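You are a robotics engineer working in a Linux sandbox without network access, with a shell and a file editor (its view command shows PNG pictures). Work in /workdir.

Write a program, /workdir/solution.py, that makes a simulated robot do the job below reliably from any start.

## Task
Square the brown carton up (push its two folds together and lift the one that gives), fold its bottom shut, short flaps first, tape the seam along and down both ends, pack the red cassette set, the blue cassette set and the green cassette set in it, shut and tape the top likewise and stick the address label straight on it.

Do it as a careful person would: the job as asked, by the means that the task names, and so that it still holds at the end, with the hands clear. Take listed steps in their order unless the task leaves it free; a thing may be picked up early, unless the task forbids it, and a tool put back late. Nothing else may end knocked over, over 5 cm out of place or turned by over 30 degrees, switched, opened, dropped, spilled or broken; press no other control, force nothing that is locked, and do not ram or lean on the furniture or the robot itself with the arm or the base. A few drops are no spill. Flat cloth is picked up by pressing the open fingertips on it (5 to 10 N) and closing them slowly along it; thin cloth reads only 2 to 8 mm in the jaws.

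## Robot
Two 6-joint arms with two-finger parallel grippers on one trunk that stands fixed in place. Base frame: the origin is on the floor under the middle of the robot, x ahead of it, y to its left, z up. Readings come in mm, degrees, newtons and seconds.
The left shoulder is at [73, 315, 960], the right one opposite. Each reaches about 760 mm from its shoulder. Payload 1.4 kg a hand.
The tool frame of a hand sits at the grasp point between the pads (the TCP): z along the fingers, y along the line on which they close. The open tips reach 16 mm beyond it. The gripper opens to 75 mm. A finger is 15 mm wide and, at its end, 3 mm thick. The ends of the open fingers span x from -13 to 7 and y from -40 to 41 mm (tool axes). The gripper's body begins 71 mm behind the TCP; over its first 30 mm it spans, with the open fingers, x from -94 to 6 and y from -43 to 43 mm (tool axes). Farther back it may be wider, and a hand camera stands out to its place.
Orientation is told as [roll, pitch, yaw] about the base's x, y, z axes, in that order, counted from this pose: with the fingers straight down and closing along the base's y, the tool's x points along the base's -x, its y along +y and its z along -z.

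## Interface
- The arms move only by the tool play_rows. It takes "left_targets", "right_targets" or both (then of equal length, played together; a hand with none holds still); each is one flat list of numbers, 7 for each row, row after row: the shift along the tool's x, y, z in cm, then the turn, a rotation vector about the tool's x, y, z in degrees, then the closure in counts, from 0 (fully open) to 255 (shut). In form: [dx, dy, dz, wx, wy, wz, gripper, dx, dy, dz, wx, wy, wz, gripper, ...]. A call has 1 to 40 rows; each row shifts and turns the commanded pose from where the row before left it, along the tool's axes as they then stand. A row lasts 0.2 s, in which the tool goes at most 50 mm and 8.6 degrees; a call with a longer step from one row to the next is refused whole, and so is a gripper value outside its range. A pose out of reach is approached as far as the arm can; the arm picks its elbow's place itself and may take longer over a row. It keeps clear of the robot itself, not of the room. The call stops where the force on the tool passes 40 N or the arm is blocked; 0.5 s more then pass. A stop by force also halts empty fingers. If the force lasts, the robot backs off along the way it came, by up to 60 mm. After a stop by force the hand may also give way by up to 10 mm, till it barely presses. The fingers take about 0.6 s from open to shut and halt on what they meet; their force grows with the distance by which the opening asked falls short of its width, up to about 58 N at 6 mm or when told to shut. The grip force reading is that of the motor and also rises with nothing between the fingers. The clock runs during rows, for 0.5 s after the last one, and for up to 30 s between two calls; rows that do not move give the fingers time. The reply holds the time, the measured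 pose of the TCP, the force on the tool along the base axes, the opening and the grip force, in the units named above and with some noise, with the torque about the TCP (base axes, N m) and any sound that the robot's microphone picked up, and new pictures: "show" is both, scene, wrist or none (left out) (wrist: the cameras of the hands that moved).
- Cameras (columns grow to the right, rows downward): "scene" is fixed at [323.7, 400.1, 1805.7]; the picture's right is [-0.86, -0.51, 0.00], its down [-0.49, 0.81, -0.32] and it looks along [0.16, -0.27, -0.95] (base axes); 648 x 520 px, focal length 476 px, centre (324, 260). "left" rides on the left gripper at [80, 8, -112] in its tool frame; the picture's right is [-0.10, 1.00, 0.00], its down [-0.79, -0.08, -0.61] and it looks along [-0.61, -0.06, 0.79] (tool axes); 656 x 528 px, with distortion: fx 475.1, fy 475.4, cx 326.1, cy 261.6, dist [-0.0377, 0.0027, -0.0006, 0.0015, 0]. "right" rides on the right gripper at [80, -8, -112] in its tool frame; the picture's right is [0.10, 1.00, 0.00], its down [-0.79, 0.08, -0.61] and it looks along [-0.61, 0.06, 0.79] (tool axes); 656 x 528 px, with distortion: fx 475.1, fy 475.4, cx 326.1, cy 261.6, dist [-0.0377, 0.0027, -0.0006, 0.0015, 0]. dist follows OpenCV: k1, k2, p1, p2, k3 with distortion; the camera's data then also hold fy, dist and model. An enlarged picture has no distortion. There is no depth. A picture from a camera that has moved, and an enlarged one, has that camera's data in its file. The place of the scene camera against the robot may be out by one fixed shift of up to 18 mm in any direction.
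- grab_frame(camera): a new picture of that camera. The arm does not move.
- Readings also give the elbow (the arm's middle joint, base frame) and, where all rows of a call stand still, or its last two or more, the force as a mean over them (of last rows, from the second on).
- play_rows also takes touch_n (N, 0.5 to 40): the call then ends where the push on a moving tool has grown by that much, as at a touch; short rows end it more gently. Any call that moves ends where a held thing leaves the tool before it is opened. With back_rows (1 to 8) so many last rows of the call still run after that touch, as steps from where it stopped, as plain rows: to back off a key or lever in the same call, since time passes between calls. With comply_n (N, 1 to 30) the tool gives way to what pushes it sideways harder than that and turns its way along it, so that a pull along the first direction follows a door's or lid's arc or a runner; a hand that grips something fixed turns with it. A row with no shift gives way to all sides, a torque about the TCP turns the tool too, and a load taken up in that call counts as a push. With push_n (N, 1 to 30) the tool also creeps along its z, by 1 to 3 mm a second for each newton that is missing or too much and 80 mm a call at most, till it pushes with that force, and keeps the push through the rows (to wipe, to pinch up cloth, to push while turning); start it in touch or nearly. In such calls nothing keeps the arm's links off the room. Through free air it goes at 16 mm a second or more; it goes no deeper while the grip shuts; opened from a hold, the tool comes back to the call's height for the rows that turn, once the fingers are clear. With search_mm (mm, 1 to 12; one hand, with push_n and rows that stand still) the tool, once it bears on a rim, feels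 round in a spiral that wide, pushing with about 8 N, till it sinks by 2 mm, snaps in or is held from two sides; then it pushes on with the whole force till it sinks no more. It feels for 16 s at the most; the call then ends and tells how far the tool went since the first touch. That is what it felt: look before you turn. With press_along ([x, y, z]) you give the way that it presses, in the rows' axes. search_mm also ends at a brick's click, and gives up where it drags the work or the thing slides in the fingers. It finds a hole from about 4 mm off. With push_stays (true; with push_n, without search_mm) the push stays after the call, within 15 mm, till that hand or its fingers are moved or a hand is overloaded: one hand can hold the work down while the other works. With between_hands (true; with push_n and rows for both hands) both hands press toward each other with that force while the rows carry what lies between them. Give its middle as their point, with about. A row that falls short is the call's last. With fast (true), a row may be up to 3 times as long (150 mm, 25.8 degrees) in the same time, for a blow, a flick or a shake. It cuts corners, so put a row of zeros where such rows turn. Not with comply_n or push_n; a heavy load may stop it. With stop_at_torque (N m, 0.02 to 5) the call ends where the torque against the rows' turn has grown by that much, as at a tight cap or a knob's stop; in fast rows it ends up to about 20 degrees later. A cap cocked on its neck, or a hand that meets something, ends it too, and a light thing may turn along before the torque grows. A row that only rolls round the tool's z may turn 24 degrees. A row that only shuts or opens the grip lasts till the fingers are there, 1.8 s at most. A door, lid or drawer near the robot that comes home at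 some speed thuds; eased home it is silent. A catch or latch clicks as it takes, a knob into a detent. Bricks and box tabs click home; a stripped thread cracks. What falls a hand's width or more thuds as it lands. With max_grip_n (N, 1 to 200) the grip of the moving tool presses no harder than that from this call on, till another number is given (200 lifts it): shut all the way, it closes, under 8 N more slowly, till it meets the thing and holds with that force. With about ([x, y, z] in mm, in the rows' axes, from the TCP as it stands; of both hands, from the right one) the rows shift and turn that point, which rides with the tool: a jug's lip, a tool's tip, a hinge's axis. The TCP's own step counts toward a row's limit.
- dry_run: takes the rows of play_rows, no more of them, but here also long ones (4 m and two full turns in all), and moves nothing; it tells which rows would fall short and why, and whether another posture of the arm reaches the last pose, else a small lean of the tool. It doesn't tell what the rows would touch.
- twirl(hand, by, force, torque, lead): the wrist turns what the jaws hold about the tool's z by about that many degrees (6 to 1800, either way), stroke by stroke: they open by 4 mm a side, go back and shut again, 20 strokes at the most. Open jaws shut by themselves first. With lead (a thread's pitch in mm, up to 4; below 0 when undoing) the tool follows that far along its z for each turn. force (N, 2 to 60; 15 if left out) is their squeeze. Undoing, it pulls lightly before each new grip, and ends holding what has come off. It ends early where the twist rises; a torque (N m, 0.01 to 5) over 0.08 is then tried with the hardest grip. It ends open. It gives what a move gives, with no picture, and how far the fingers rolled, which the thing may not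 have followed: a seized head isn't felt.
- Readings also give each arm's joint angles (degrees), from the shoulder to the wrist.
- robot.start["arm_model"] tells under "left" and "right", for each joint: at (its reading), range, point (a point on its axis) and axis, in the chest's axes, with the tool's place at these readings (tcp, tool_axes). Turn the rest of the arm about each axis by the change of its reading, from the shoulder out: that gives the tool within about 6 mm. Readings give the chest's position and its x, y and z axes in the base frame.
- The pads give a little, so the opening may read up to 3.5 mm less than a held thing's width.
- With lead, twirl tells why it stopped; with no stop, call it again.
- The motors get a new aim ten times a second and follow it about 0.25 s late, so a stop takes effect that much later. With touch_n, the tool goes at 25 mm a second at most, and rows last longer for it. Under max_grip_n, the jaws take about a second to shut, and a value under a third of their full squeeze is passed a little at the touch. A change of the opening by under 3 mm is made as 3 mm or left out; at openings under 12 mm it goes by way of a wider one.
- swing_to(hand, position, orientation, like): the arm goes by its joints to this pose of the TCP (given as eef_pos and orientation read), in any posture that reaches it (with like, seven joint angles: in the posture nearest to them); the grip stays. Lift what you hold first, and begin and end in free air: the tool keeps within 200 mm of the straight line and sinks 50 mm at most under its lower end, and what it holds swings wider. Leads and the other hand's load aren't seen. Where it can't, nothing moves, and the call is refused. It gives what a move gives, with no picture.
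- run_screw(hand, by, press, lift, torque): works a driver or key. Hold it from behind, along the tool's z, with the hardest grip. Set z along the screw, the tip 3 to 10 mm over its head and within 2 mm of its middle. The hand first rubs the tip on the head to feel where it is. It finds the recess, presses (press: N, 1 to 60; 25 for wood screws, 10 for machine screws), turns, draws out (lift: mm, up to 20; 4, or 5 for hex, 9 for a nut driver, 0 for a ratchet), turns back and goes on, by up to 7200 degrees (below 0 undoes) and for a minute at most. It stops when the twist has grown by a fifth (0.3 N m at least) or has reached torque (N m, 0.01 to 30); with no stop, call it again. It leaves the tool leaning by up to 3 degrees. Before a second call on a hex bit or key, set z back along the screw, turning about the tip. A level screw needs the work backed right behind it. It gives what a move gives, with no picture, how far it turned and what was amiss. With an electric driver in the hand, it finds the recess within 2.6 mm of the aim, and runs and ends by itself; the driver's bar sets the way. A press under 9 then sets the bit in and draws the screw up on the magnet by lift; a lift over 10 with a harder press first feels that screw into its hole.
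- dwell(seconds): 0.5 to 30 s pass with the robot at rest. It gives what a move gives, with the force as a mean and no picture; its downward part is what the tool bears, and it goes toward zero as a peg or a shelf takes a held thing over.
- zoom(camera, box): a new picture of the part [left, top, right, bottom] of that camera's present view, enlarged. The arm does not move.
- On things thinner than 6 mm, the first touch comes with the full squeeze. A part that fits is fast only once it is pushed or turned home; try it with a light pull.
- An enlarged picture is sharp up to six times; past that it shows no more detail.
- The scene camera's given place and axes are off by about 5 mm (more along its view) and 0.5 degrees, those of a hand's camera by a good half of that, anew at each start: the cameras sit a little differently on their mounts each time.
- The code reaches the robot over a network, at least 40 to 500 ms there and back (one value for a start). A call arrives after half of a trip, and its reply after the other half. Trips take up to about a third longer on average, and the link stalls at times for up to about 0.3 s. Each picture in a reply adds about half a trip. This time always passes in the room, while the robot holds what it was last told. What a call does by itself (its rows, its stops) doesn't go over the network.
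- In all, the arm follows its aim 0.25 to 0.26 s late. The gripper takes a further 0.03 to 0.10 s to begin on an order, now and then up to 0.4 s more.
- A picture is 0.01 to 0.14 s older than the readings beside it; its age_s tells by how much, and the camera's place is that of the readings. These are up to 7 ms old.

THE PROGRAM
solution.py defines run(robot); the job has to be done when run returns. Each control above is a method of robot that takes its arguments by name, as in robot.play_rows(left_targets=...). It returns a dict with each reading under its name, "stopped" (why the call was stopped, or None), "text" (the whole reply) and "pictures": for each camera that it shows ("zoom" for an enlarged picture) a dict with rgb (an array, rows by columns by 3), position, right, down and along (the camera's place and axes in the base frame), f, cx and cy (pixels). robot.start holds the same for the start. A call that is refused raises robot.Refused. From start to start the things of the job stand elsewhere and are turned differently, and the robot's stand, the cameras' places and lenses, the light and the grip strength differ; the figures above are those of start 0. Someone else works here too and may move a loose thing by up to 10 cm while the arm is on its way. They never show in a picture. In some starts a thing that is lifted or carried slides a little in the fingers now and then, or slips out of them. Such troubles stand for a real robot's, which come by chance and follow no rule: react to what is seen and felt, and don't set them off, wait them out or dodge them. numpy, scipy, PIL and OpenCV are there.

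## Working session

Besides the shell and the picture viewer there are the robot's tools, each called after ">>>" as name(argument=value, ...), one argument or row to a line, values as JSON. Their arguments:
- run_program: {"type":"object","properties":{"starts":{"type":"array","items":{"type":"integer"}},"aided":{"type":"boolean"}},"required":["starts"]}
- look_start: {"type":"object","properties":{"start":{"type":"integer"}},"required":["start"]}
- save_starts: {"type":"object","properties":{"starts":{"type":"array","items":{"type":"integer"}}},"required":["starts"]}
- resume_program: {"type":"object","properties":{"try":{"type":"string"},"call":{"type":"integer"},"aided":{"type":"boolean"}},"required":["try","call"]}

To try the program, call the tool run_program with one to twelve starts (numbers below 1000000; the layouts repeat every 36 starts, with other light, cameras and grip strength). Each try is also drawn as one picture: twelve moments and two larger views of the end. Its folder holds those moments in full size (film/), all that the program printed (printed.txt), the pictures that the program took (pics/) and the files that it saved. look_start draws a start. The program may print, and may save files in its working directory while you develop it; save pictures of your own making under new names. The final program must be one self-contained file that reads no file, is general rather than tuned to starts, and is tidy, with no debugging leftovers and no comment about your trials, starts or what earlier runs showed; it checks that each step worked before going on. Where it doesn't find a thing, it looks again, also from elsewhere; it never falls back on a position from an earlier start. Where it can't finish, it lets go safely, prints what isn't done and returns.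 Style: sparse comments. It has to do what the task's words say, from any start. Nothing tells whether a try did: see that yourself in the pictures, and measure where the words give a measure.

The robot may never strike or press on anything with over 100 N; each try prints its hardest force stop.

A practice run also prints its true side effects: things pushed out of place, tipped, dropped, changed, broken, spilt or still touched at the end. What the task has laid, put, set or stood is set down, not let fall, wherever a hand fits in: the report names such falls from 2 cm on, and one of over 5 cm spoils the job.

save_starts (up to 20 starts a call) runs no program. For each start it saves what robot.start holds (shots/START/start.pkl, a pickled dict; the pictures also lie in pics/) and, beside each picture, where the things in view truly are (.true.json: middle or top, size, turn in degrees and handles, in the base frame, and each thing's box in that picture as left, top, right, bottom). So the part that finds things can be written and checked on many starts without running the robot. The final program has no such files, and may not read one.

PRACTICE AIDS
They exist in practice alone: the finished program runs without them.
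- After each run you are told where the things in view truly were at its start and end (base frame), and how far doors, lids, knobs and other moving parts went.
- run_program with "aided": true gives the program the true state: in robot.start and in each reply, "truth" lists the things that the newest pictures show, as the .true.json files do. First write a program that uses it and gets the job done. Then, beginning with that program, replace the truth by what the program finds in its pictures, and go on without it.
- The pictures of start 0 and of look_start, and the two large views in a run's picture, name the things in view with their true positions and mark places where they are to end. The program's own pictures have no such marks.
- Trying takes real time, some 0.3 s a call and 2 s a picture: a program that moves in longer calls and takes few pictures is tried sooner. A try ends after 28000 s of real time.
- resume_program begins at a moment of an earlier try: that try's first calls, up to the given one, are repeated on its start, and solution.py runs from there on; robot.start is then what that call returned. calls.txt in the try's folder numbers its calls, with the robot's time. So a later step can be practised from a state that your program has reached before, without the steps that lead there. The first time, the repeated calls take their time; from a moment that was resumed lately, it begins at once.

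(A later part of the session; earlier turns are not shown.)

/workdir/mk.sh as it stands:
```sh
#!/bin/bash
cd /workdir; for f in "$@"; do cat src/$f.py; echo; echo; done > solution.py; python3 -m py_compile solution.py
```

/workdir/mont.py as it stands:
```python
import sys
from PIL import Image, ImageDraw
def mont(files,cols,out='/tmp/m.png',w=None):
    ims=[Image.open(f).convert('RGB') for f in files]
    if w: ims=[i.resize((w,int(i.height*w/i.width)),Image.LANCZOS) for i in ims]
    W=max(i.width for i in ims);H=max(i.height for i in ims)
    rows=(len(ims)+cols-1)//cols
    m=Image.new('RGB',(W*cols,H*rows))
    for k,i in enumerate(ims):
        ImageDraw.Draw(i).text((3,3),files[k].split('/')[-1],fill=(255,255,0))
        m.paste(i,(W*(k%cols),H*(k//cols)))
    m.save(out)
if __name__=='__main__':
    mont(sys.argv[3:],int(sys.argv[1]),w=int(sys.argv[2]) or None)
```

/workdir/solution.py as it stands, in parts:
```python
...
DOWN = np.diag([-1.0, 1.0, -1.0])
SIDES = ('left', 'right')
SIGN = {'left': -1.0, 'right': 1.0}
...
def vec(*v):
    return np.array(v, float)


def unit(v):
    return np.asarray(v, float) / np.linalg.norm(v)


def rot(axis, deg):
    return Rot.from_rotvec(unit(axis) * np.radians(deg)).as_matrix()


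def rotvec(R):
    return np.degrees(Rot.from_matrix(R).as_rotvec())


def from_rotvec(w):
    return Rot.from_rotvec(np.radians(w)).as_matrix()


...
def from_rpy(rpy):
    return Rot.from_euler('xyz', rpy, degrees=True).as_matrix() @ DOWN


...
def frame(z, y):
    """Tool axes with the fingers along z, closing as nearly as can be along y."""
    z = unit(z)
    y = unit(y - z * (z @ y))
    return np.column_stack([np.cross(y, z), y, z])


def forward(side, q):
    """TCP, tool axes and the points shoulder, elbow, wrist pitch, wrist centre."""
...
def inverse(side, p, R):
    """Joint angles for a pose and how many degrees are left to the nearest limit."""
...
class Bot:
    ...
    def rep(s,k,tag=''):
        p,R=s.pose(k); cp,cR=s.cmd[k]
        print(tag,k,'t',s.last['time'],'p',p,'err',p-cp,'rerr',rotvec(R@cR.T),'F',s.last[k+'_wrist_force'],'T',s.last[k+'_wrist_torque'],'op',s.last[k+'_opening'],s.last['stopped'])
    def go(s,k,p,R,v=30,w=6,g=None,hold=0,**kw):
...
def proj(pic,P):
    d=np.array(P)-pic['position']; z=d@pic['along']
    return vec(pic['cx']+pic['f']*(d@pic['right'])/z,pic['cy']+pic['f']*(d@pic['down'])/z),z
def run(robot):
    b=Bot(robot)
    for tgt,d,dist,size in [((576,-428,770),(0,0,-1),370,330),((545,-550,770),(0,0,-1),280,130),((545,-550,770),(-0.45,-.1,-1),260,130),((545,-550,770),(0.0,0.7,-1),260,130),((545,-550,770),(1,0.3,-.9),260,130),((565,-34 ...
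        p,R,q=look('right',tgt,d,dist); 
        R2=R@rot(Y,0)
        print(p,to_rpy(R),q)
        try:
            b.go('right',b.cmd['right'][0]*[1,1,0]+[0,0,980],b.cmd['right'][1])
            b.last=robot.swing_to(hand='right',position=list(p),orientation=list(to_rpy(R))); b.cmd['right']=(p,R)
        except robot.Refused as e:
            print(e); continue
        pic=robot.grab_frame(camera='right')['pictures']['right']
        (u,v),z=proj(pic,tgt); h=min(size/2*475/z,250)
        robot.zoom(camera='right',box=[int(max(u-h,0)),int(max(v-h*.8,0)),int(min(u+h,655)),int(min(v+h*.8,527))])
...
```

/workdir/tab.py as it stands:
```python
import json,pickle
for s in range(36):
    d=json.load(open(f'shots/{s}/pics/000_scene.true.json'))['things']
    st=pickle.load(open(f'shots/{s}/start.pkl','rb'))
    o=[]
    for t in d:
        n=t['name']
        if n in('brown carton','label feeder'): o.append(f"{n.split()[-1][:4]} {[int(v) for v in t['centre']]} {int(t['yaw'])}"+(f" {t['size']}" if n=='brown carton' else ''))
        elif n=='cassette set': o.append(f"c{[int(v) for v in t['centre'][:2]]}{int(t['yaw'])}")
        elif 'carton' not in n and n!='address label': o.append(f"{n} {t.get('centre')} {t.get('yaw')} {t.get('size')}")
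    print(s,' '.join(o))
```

View /tmp/m.png

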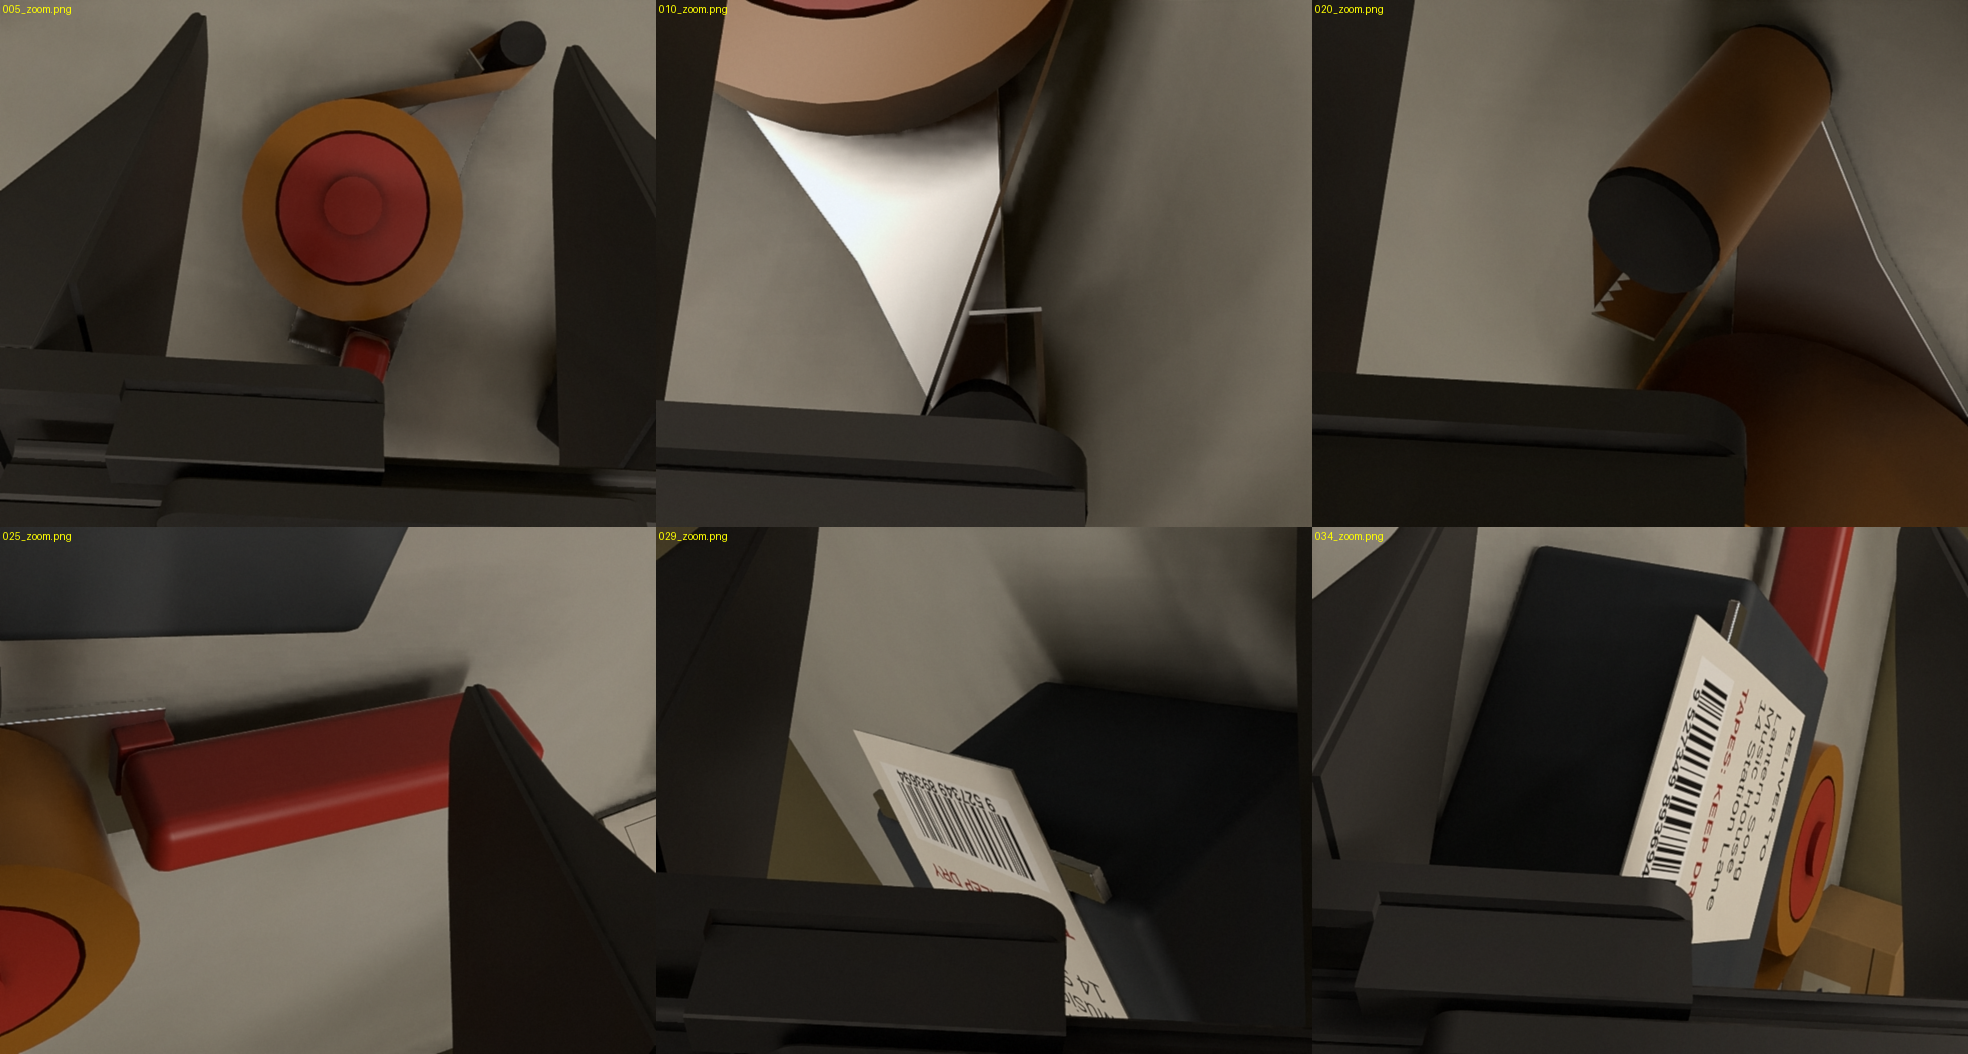

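View /workdir/runs/005_start4/film.png

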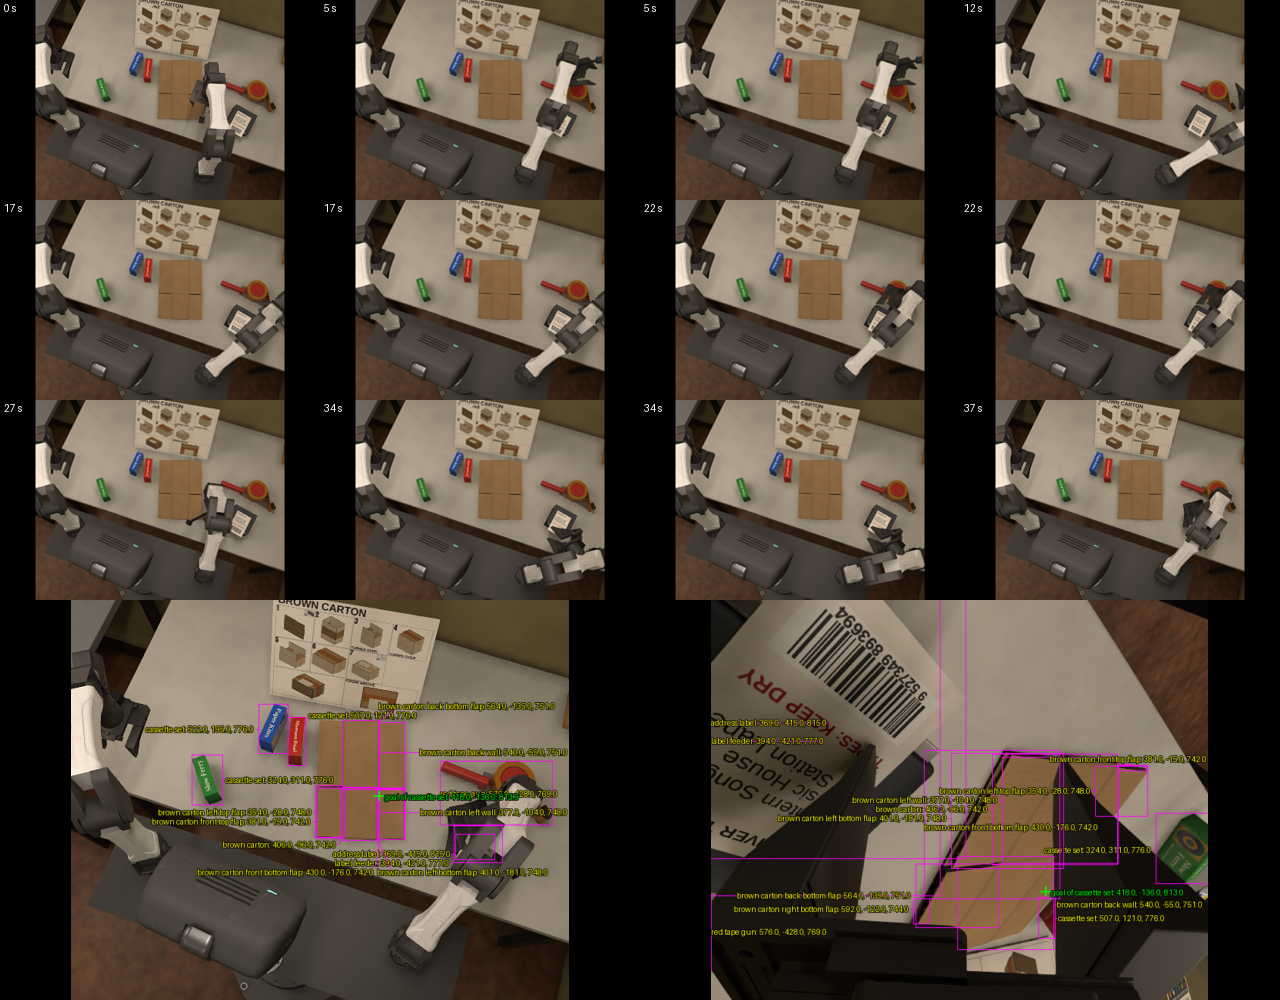

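```bash
cd /workdir
cat > src/motion.py <<'E'
class Trouble(Exception):
    """A step did not work."""


def glide(a, b, speed=30.0, turn=6.0, about=None, steps=None):
    """Poses along the straight way from pose a to pose b; about is the tool point that goes straight."""
    about = np.zeros(3) if about is None else about
    w = rotvec(a[1].T @ b[1])
    pa, pb = a[0] + a[1] @ about, b[0] + b[1] @ about
    far = max(np.linalg.norm(pb - pa), np.linalg.norm(b[0] - a[0]))
    n = steps or int(max(1, np.ceil(far / speed), np.ceil(np.linalg.norm(w) / turn)))
    path = []
    for t in np.arange(1, n + 1) / n:
        R = a[1] @ from_rotvec(w * t)
        path.append((pa + (pb - pa) * t - R @ about, R))
    return path


class Arms:
    """Keeps the commanded poses of both hands and plays paths on them."""

    def __init__(self, robot):
        self.robot = robot
        self.reply = robot.start
        self.aim = {s: self.pose(s) for s in SIDES}
        self.closure = {s: 0 if self.opening(s) > 70 else 255 for s in SIDES}

    def pose(self, side):
        return np.array(self.reply[side + '_eef_pos']), from_rpy(self.reply[side + '_orientation'])

    def joints(self, side):
        return np.delete(self.reply[side + '_joint angles'], 2)

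    def opening(self, side):
        return self.reply[side + '_opening']

    def force(self, side):
        return np.array(self.reply.get(side + '_mean force', self.reply[side + '_wrist_force']))

    def rows(self, side, path):
        p0, R0 = self.aim[side]
        rows = []
        for p, R, *closure in path:
            if closure:
                self.closure[side] = closure[0]
            rows += [*(R0.T @ (p - p0) / 10), *rotvec(R0.T @ R), self.closure[side]]
            p0, R0 = p, R
        return [float(v) for v in rows]

    def play(self, paths, **options):
        """Plays {side: poses} together; returns why it stopped early, or None."""
        count = max(len(p) for p in paths.values())
        paths = {s: list(p) + [p[-1] if p else self.aim[s]] * (count - len(p)) for s, p in paths.items()}
        for first in range(0, count, 40):
            part = {s: p[first:first + 40] for s, p in paths.items()}
            targets = {s + '_targets': self.rows(s, p) for s, p in part.items()}
            self.reply = self.robot.play_rows(**targets, **options)
            stopped = self.reply['stopped']
            for s, p in part.items():
                self.aim[s] = self.pose(s) if stopped else p[-1][:2]
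            if stopped:
                return stopped
        return None

    def move(self, side, p, R=None, speed=30.0, turn=6.0, about=None, rest=0, **options):
        goal = (np.array(p, float), self.aim[side][1] if R is None else R)
        return self.play({side: glide(self.aim[side], goal, speed, turn, about) + [goal] * rest}, **options)

    def shift(self, side, d, **options):
        return self.move(side, self.aim[side][0] + d, **options)

    def grip(self, side, width, **options):
        self.closure[side] = int(np.clip(255 * (1 - width / 75), 0, 255))
        self.play({side: [self.aim[side]]}, **options)
        return self.opening(side)

    def joint_path(self, side, p, R, speed=40.0, turn=7.5):
        q0, q1 = inverse(side, *self.aim[side])[0], inverse(side, p, R)[0]
        fine = [forward(side, q0 + (q1 - q0) * t)[:2] for t in np.linspace(0, 1, 21)]
        n = max(max(np.linalg.norm(b[0] - a[0]) / speed, np.linalg.norm(rotvec(a[1].T @ b[1])) / turn)
                for a, b in zip(fine, fine[1:]))
        n = int(np.ceil(20 * n)) + 1
        return [forward(side, q0 + (q1 - q0) * t)[:2] for t in np.arange(1, n) / n] + [(p, R)]
E
cat > src/dbg.py <<'E'
np.set_printoptions(precision=1,suppress=True,linewidth=200)
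import pickle
def rep(a,k,tag=''):
    p,R=a.pose(k); cp,cR=a.aim[k]
    print(tag,k[0],'t',a.reply['time'],'p',p,'e',p-cp,'re',rotvec(R@cR.T),'F',a.force(k),'T',a.reply[k+'_wrist_torque'],'op',a.opening(k),a.reply['stopped'] or '')
def truth(r,*names):
    for t in r.get('truth',[]):
        if any(n in t['name'] for n in names): print('  ',t['name'].replace('brown carton','bc'),{k:v for k,v in t.items() if k in('centre','yaw','tilt','now')})
def angles(r):
    print('  ',' '.join(t['name'].replace('brown carton ','').replace(' flap','').replace(' ','-')+':%d'%t['now'] for t in r.get('truth',[]) if 'now' in t),[(t['centre'],t['yaw'],t['tilt']) for t in r.get('truth',[]) if t['name']=='brown carton'])
def proj(pic,P):
    d=np.array(P)-pic['position']; z=d@pic['along']
    return vec(pic['cx']+pic['f']*(d@pic['right'])/z,pic['cy']+pic['f']*(d@pic['down'])/z),z
def zoomat(robot,P,size,cam='scene',pic=None):
    pic=pic or robot.start.get('pictures',{}).get(cam) or robot.grab_frame(camera=cam)['pictures'][cam]
    (u,v),z=proj(pic,P); h=min(size/2*pic['f']/z,255); H,W=pic['rgb'].shape[:2]
    u=np.clip(u,h,W-h); v=np.clip(v,h*.8,H-h*.8)
    return robot.zoom(camera=cam,box=[int(u-h),int(v-h*.8),int(u+h),int(v+h*.8)])
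def hand(az,tilt,roll=0):
    """fingers lean by tilt from straight down toward azimuth az; roll 0 = camera toward the back of az"""
    return rot(Z,az)@rot(Y,-tilt)@DOWN@rot(Z,roll)
E
cat > src/x1.py <<'E'
def run(robot):
    a=Arms(robot)
    a.play({'right':a.joint_path('right',vec(380,-250,950),hand(0,20))})
    a.grip('right',0); rep(a,'right')
    a.play({'right':a.joint_path('right',vec(470,-110,800),hand(25,20))}); rep(a,'right')
    a.move('right',(470,-110,775),rest=3); rep(a,'right')
    print(a.move('right',(470,-110,735),touch_n=4,speed=4)); rep(a,'right'); print(a.reply['text'][:200])
    for i in range(4):
        a.shift('right',-Z*3,rest=3); rep(a,'right')
    a.shift('right',Z*0,rest=3); rep(a,'right')
    a.shift('right',Z*30,rest=3); rep(a,'right')
    a.shift('right',Z*0,rest=3); rep(a,'right')
    a.grip('right',75)
    a.shift('right',Z*120)
    rng=np.random.default_rng(0)
    out=[]
    for side in SIDES[::-1]:
        tgt=vec(470,-75,750)
        n=0
        while n<14:
            d=unit(vec(*rng.normal(0,.45,2),-1)); R=frame(d,Y)@rot(Z,rng.uniform(0,360))@rot(Y,48)
            p=tgt-d*rng.uniform(330,450)-R@vec(80,0,-112)
            q,room=inverse(side,p,R)
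            if room<3 or p[2]<900 or (p+R@vec(-94,0,-80))[2]<900 or p[0]>520 or p[0]<280 or p[1]*SIGN[side]>60: continue
            path=a.joint_path(side,p,R)
            if min(min((x+r@v)[2] for v in (vec(0,0,16),vec(95,0,-112),vec(-94,0,-71))) for x,r in path)<850: continue
            a.play({side:path+[path[-1]]*2},show='wrist'); n+=1
            out.append((side,a.joints(side),a.pose(side),a.reply['pictures'][side]))
        a.play({side:a.joint_path(side,vec(300,-400*SIGN[side],980),hand(0,10))})
    pickle.dump(out,open('cal.pkl','wb'))
E
./mk.sh kin motion dbg x1
```

```text
(no output)
```

>>> resume_program(
  try="004_start4",
  call=1,
)

```text
start 4: the program ran to its end; ended at 140 s after 44 calls; force stops 0; side effects: none; picture: runs/006_start4/film.png
truly, at the start (base frame, mm): brown carton middle [406.0, -96.0, 742.0], turned 17.0 degrees; cassette set middle [507.0, 121.0, 776.0], turned -166.0 degrees; brown carton inside top [418.0, -136.0, 813.0], turned 17.0 degrees; cassette set middle [522.0, 195.0, 776.0], turned 177.0 degrees; cassette set middle [324.0, 311.0, 776.0], turned 40.0 degrees; address label middle [369.0, -415.0, 815.0], turned -102.0 degrees; brown carton left bottom flap middle [401.0, -181.0, 748.0], turned to 0.0 degrees (shut 90.0, open 0.0); brown carton left wall middle [377.0, -104.0, 748.0], turned to 2.0 degrees (shut 90.0, open 0.0); brown carton front bottom flap middle [430.0, -176.0, 742.0], turned to 0.0 degrees (shut 90.0, open 0.0); brown carton left top flap middle [354.0, -28.0, 748.0], turned to 0.0 degrees (shut 90.0, open 0.0); brown carton front top flap middle [381.0, -15.0, 742.0], turned to 0.0 degrees (shut 90.0, open 0.0); label feeder middle [394.0, -421.0, 777.0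], turned -102.0 degrees; brown carton back bottom flap middle [564.0, -135.0, 751.0], turned to 0.0 degrees (shut 90.0, open 0.0); brown carton back wall middle [540.0, -55.0, 751.0], turned to 178.0 degrees (shut 90.0, open 0.0); brown carton back top flap middle [515.0, 26.0, 751.0], turned to 0.0 degrees (shut 90.0, open 0.0); red tape gun middle [576.0, -428.0, 769.0], turned -94.0 degrees
truly, at the end (base frame, mm): brown carton middle [406.0, -95.0, 742.0], turned 17.0 degrees; cassette set middle [507.0, 121.0, 776.0], turned -166.0 degrees; brown carton inside top [419.0, -136.0, 813.0], turned 17.0 degrees; cassette set middle [522.0, 195.0, 776.0], turned 177.0 degrees; cassette set middle [324.0, 311.0, 776.0], turned 40.0 degrees; address label middle [369.0, -415.0, 815.0], turned -102.0 degrees; label feeder middle [394.0, -421.0, 777.0], turned -102.0 degrees; brown carton left bottom flap middle [401.0, -181.0, 748.0], turned to 0.0 degrees (shut 90.0, open 0.0); red tape gun middle [576.0, -428.0, 769.0], turned -94.0 degrees; brown carton front bottom flap middle [431.0, -176.0, 742.0], turned to 0.0 degrees (shut 90.0, open 0.0); brown carton left wall middle [378.0, -104.0, 748.0], turned to 2.0 degrees (shut 90.0, open 0.0); brown carton back bottom flap middle [565.0, -134.0, 751.0], turned to 0.0 degrees (shut 90.0, open 0.0); brown carton left top flap middle [354.0, -28.0, 748.0], turned to 0.0 degrees (shut 90.0, open 0.0)
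truly, parts that move: brown carton left bottom flap turns from 90 (shut) to 0 (open) degrees: 0 at the start, 0 to 0 on the way, 0 at the end; brown carton left wall turns from 90 (shut) to 0 (open) degrees: 2 at the start, 2 to 2 on the way, 2 at the end; brown carton front bottom flap turns from 90 (shut) to 0 (open) degrees: 0 at the start, 0 to 0 on the way, 0 at the end; brown carton left top flap turns from 90 (shut) to 0 (open) degrees: 0 at the start, 0 to 0 on the way, 0 at the end; brown carton front top flap turns from 90 (shut) to 0 (open) degrees: 0 at the start, 0 to 0 on the way, 0 at the end; brown carton back bottom flap turns from 90 (shut) to 0 (open) degrees: 0 at the start, 0 to 0 on the way, 0 at the end; brown carton back wall turns from 90 (shut) to 0 (open) degrees: 178 at the start, 178 to 178 on the way, 178 at the end; brown carton back top flap turns from 90 (shut) to 0 (open) degrees: 0 at the start, 0 to 0 on the way, 0 at the end
 r t 4.7 p [ 380.1 -250.8  950.6] e [ 0.1 -0.8  0.6] re [ 0.1  0.1 -0.4] F [ 0.   0.2 -0.1] T [-0.01, 0.02, 0.02] op 0.0 
 r t 7.2 p [ 467.7 -111.2  799.9] e [-2.3 -1.2 -0.1] re [-0.4  0.2 -0.5] F [-2.4 -0.8  1.5] T [0.01, 0.03, -0.01] op 0.0 
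 r t 8.9 p [ 468.2 -110.8  777.7] e [-1.8 -0.8  2.7] re [-0.3 -0.  -0.4] F [0.4 0.  0.3] T [-0.02, 0.0, 0.0] op 0.0 
stopped in row 4 (right hand): the force on the tool changed by as much as was asked; the commanded pose now lies on the row's line, as far along as the tool got
 r t 10.6 p [ 469.2 -111.4  770.1] e [0. 0. 0.] re [0. 0. 0.] F [0.1 0.1 2.4] T [0.0, 0.0, 0.0] op 0.0 stopped in row 4 (right hand): the force on the tool changed by as much as was asked; the commanded pose now lies on the row's line, as far along as the tool got
time: 10.6
left_eef_pos: [268.1, 455.8, 1008.6]
left_orientation: [0.5, 0.0, 0.3]
left_wrist_force: [-0.5, 0.2, -0.2]
left_wrist_torque: [-0.02, -0.03, -0.02]
left_opening: 75.0
left_grasp_force: 0.1

 r t 12.3 p [ 468.7 -111.1  769.2] e [-0.5  0.3  2.1] re [0. 0. 0.] F [-1.8 -0.6  5.1] T [-0.03, -0.03, 0.0] op 0.0 
 r t 14.0 p [ 469.  -111.6  768.3] e [-0.2 -0.2  4.2] re [-0.1  0.2  0. ] F [-3.6 -1.3  9.8] T [-0.01, 0.02, -0.01] op 0.0 
 r t 15.6 p [ 468.9 -111.2  767.9] e [-0.3  0.2  6.8] re [-0.1  0.2  0. ] F [-4.2 -1.9 14.5] T [-0.04, 0.05, 0.0] op 0.0 
 r t 17.4 p [ 468.8 -111.1  767.3] e [-0.4  0.3  9.2] re [-0.1  0.3 -0. ] F [-4.4 -2.1 19.5] T [-0.07, 0.1, -0.05] op 0.0 
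 r t 19.1 p [ 468.9 -111.   767.3] e [-0.3  0.4  9.2] re [-0.1  0.3 -0. ] F [-4.3 -1.8 19.4] T [-0.05, 0.09, -0.01] op 0.0 
 r t 20.8 p [ 469.1 -111.3  785.6] e [-0.1  0.1 -2.5] re [0. 0. 0.] F [-0.   0.2 -0.7] T [-0.02, -0.01, 0.02] op 0.0 
 r t 22.6 p [ 469.3 -111.3  785.8] e [ 0.1  0.1 -2.3] re [0. 0. 0.] F [ 0.1  0.1 -0.7] T [0.0, -0.02, -0.01] op 0.0
```

```bash
cd /workdir; d=$(ls -d runs/* | tail -1); ls $d; ls *.pkl; cat $d/printed.txt | head -30;  python3 mont.py 7 280 $d/pics/*t.png
```

```text
cal.pkl
calls.txt
film
film.png
pics
printed.txt
solution.py
 r t 4.7 p [ 380.1 -250.8  950.6] e [ 0.1 -0.8  0.6] re [ 0.1  0.1 -0.4] F [ 0.   0.2 -0.1] T [-0.01, 0.02, 0.02] op 0.0 
 r t 7.2 p [ 467.7 -111.2  799.9] e [-2.3 -1.2 -0.1] re [-0.4  0.2 -0.5] F [-2.4 -0.8  1.5] T [0.01, 0.03, -0.01] op 0.0 
 r t 8.9 p [ 468.2 -110.8  777.7] e [-1.8 -0.8  2.7] re [-0.3 -0.  -0.4] F [0.4 0.  0.3] T [-0.02, 0.0, 0.0] op 0.0 
stopped in row 4 (right hand): the force on the tool changed by as much as was asked; the commanded pose now lies on the row's line, as far along as the tool got
 r t 10.6 p [ 469.2 -111.4  770.1] e [0. 0. 0.] re [0. 0. 0.] F [0.1 0.1 2.4] T [0.0, 0.0, 0.0] op 0.0 stopped in row 4 (right hand): the force on the tool changed by as much as was asked; the commanded pose now lies on the row's line, as far along as the tool got
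time: 10.6
left_eef_pos: [268.1, 455.8, 1008.6]
left_orientation: [0.5, 0.0, 0.3]
left_wrist_force: [-0.5, 0.2, -0.2]
left_wrist_torque: [-0.02, -0.03, -0.02]
left_opening: 75.0
left_grasp_force: 0.1

 r t 12.3 p [ 468.7 -111.1  769.2] e [-0.5  0.3  2.1] re [0. 0. 0.] F [-1.8 -0.6  5.1] T [-0.03, -0.03, 0.0] op 0.0 
 r t 14.0 p [ 469.  -111.6  768.3] e [-0.2 -0.2  4.2] re [-0.1  0.2  0. ] F [-3.6 -1.3  9.8] T [-0.01, 0.02, -0.01] op 0.0 
 r t 15.6 p [ 468.9 -111.2  767.9] e [-0.3  0.2  6.8] re [-0.1  0.2  0. ] F [-4.2 -1.9 14.5] T [-0.04, 0.05, 0.0] op 0.0 
 r t 17.4 p [ 468.8 -111.1  767.3] e [-0.4  0.3  9.2] re [-0.1  0.3 -0. ] F [-4.4 -2.1 19.5] T [-0.07, 0.1, -0.05] op 0.0 
 r t 19.1 p [ 468.9 -111.   767.3] e [-0.3  0.4  9.2] re [-0.1  0.3 -0. ] F [-4.3 -1.8 19.4] T [-0.05, 0.09, -0.01] op 0.0 
 r t 20.8 p [ 469.1 -111.3  785.6] e [-0.1  0.1 -2.5] re [0. 0. 0.] F [-0.   0.2 -0.7] T [-0.02, -0.01, 0.02] op 0.0 
 r t 22.6 p [ 469.3 -111.3  785.8] e [ 0.1  0.1 -2.3] re [0. 0. 0.] F [ 0.1  0.1 -0.7] T [0.0, -0.02, -0.01] op 0.0 ls: cannot access '*.pkl': No such file or directory
```

View /tmp/m.png

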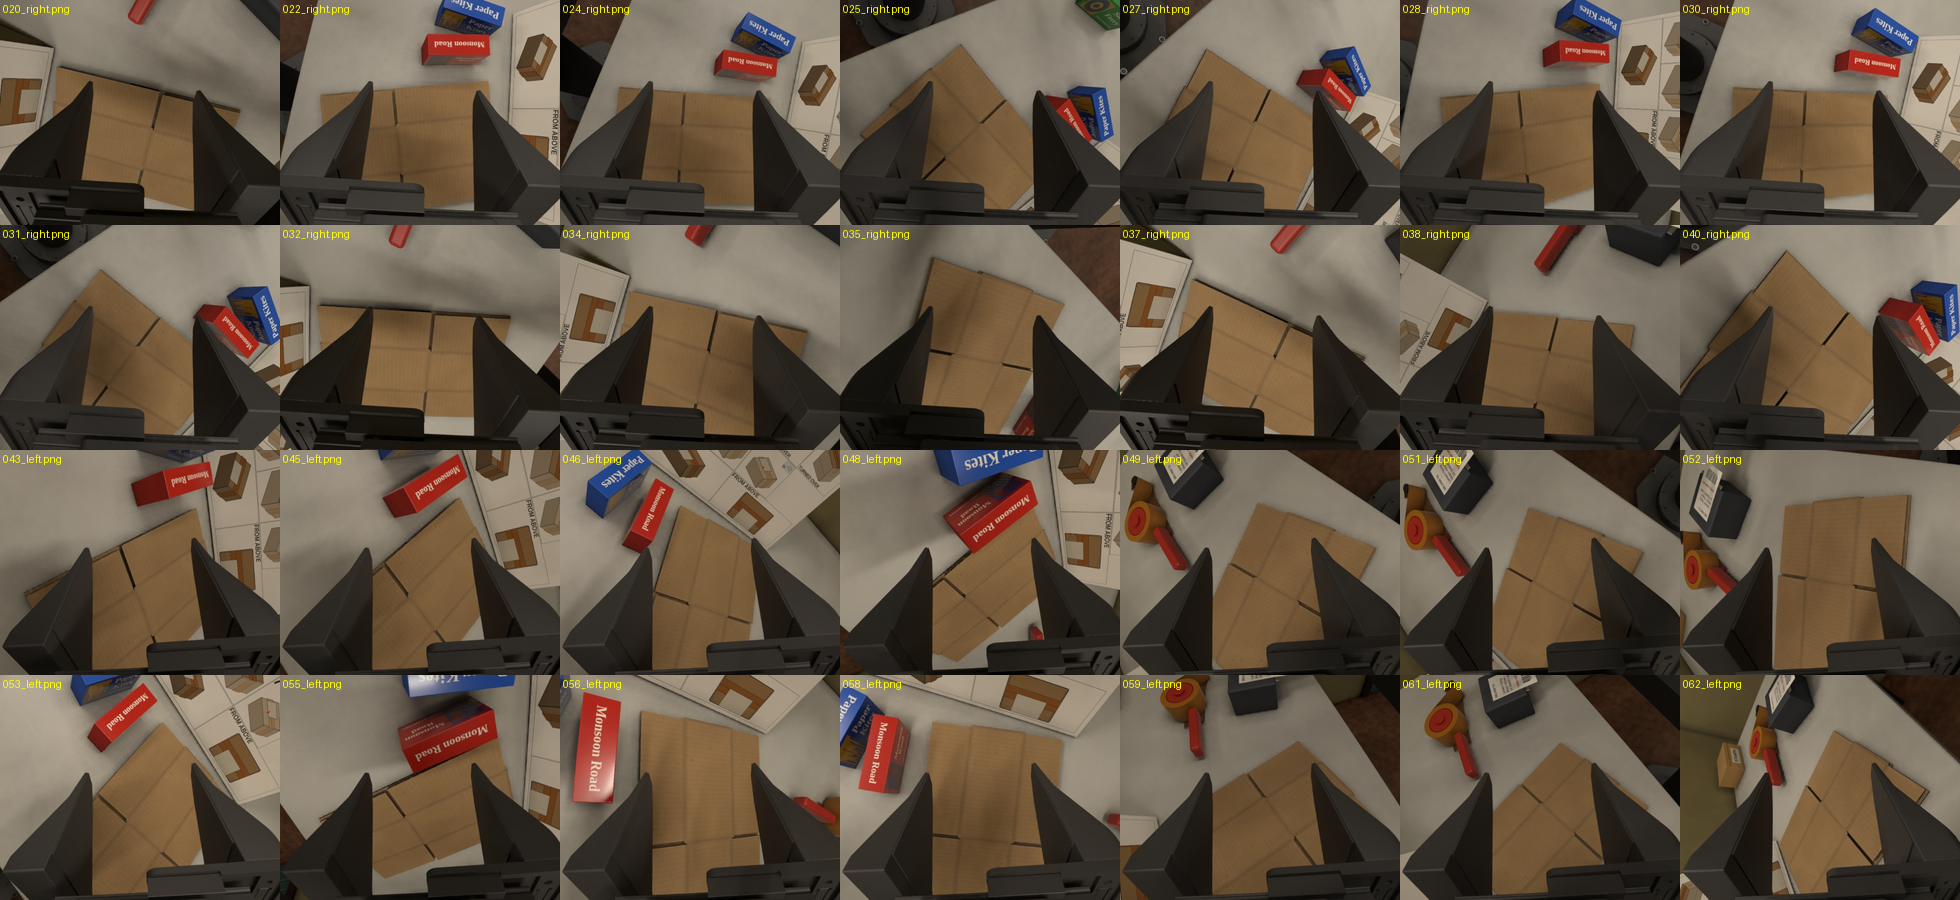

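```bash
cd /workdir; cat > src/cam.py <<'E'
class View:
    """A picture without distortion and the camera that took it."""

    def __init__(self, picture):
        self.rgb = np.ascontiguousarray(picture['rgb'])
        self.K = np.array([[picture['f'], 0, picture['cx'] - 0.5],
                           [0, picture.get('fy', picture['f']), picture['cy'] - 0.5], [0, 0, 1]])
        if picture.get('dist') is not None:
            self.rgb = cv2.undistort(self.rgb, self.K, np.array(picture['dist'], float))
        self.p = np.array(picture['position'], float)
        self.R = Rot.from_matrix(np.column_stack([picture[k] for k in ('right', 'down', 'along')])).as_matrix()
        self.size = self.rgb.shape[1::-1]

    def project(self, points):
        d = (np.asarray(points, float) - self.p) @ self.R
        return d[..., :2] / np.maximum(d[..., 2:], 1.0) * self.K.diagonal()[:2] + self.K[:2, 2]

    def rays(self, pixels):
        xy = (np.asarray(pixels, float) - self.K[:2, 2]) / self.K.diagonal()[:2]
        return np.concatenate([xy, np.ones_like(xy[..., :1])], -1) @ self.R.T

    def on_level(self, pixels, z):
        d = self.rays(pixels)
        return self.p + d * (z - self.p[2]) / d[..., 2:]
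E
cat > tools.py <<'E'
import sys,json,pickle,glob,os
import numpy as np, cv2
from PIL import Image
def load(*parts):
    g={}
    src='\n'.join(open(f'/workdir/src/{p}.py').read() for p in parts)
    open('/tmp/_loaded.py','w').write(src)
    exec(compile(src,'/tmp/_loaded.py','exec'),g)
    return g
def pic(path):
    d=json.load(open(path[:-4]+'.json')); d['rgb']=np.array(Image.open(path).convert('RGB')); return d
def draw(img,view,segs,col=(0,255,0)):
    for a,b in segs:
        u=view.project([a,b])
        if np.abs(u).max()<5000: cv2.line(img,tuple((u[0]*16).astype(int)),tuple((u[1]*16).astype(int)),col,1,cv2.LINE_AA,4)
def grid(ims,cols,w=None,out='/tmp/m.png'):
    if w: ims=[cv2.resize(i,(w,int(i.shape[0]*w/i.shape[1])),interpolation=cv2.INTER_AREA) for i in ims]
    W=max(i.shape[1] for i in ims);H=max(i.shape[0] for i in ims)
    m=np.zeros((H*((len(ims)+cols-1)//cols),W*cols,3),np.uint8)
    for k,i in enumerate(ims):
        if i.ndim==2: i=np.dstack([i]*3)
        m[H*(k//cols):H*(k//cols)+i.shape[0],W*(k%cols):W*(k%cols)+i.shape[1]]=i
    Image.fromarray(m).save(out)
E
cat > cal1.py <<'E'
from tools import *
globals().update(load('kin','cam'))
D=pickle.load(open('runs/006_start4/cal.pkl','rb'))
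def box(c,yaw,s):
    R=rot(Z,yaw); P=lambda *v: np.array(c)+R@(np.array(v)*np.array(s)/2)
    return [(P(a,b,1),P(-a*b*b if k else a,b if k else -b,1)) for a,b in((1,1),(-1,-1)) for k in (0,1)]
R=rot(Z,17); C=lambda u,v,z: vec(406.3,-95.3,0)+R@vec(u,v,0)+Z*z
segs=[(C(-100,-116,748),C(-100,116,748)),(C(240,-120,752),C(240,120,752)),(C(40,-120,752),C(240,-120,752)),(C(40,120,752),C(240,120,752)),(C(-100,-116,750),C(40,-116,750)),(C(-100,116,750),C(40,116,750)),(C(40,48,752),C(40,120,752)),(C(40,-48,752),C(40,-120,752))]
segs+=box((507,121,776),-166,(112,37,72))+box((522,195,776),177,(112,37,72))+box((369,-415,815),-102,(76,114,0))
if __name__=='__main__':
  ims=[]
  for i in (1,3,10,14,18,22):
    v=View(D[i][3]); im=v.rgb.copy(); draw(im,v,segs); ims.append(im)
  grid(ims,3)
E
python3 cal1.py
```

```text
(no output)
```

View /tmp/m.png

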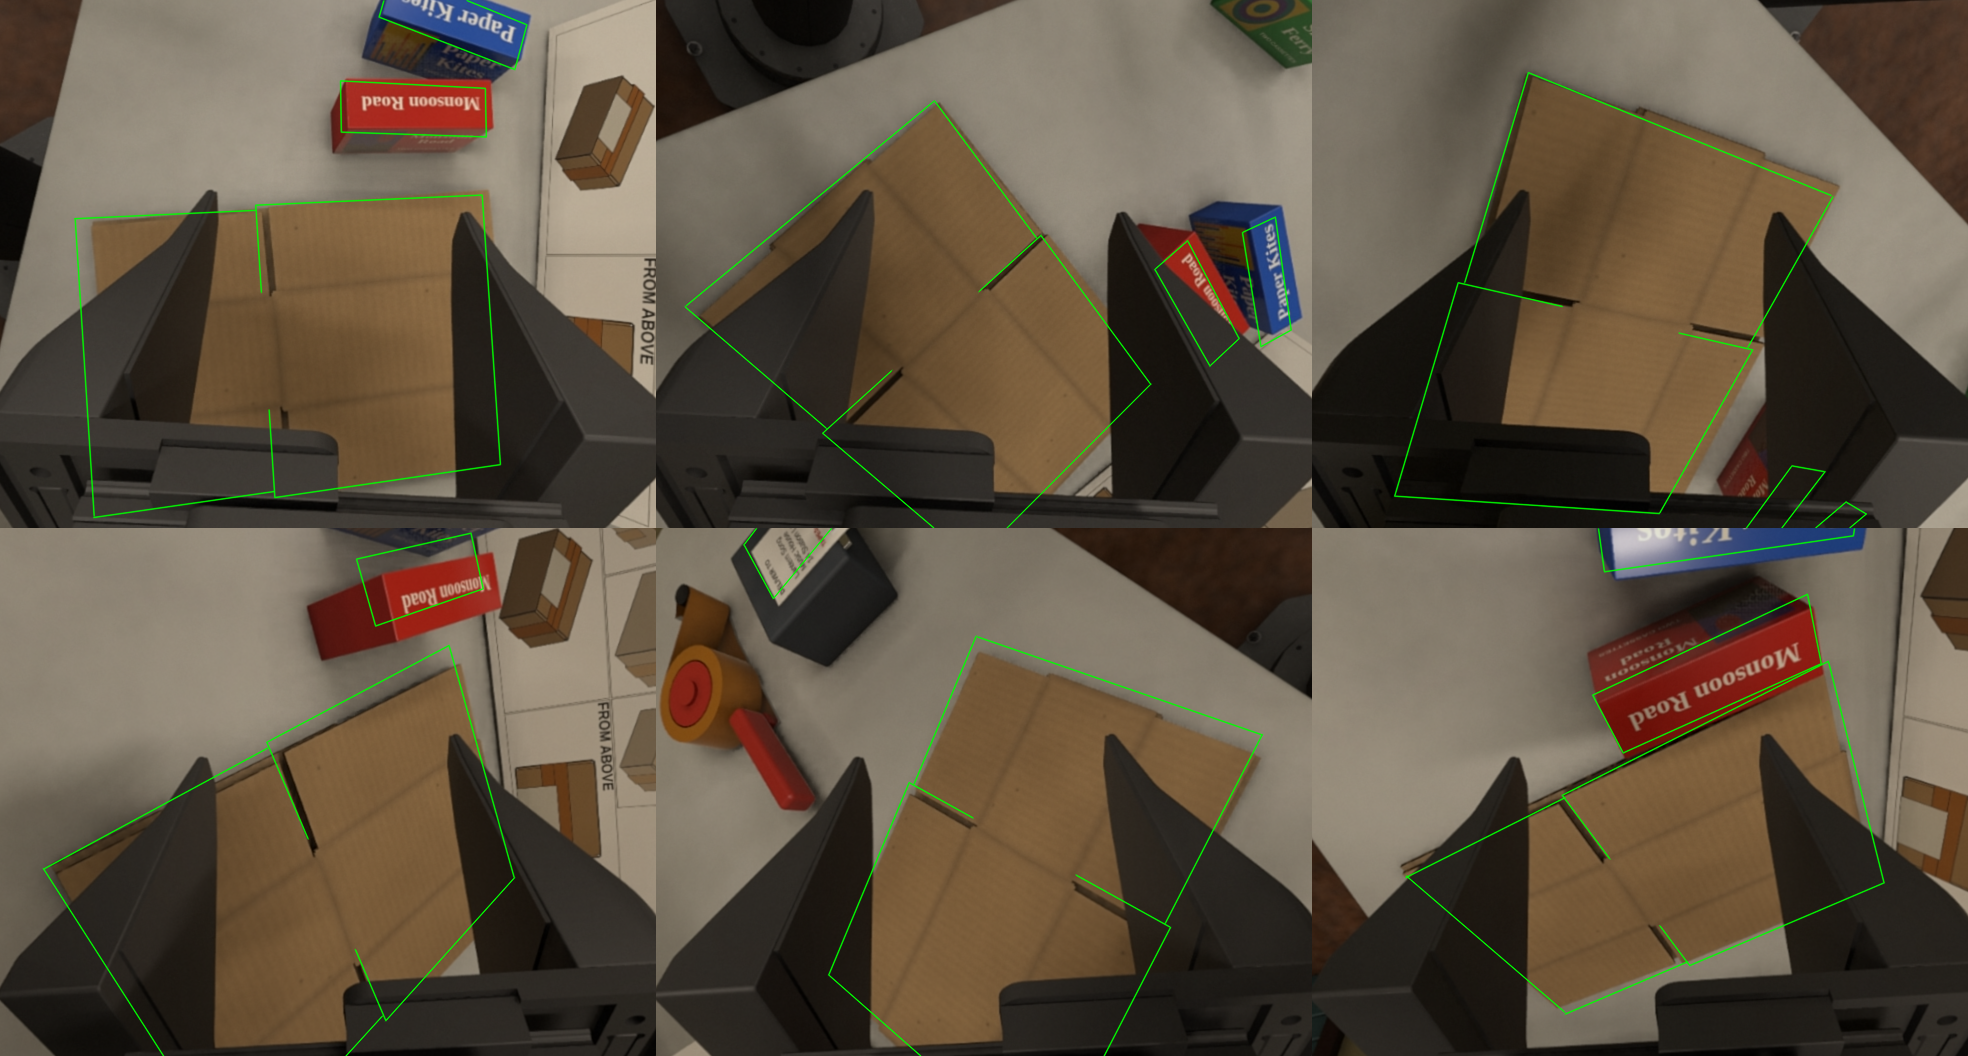

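```bash
cd /workdir; python3 - <<'E'
from tools import *
ims=[]
for s in range(7,36):
    im=np.array(Image.open(f'shots/{s}/pics/000_scene.png').convert('RGB')); cv2.putText(im,str(s),(10,50),0,1.8,(255,255,0),4); ims.append(im)
grid(ims,6,330)
E
```

```text
(no output)
```

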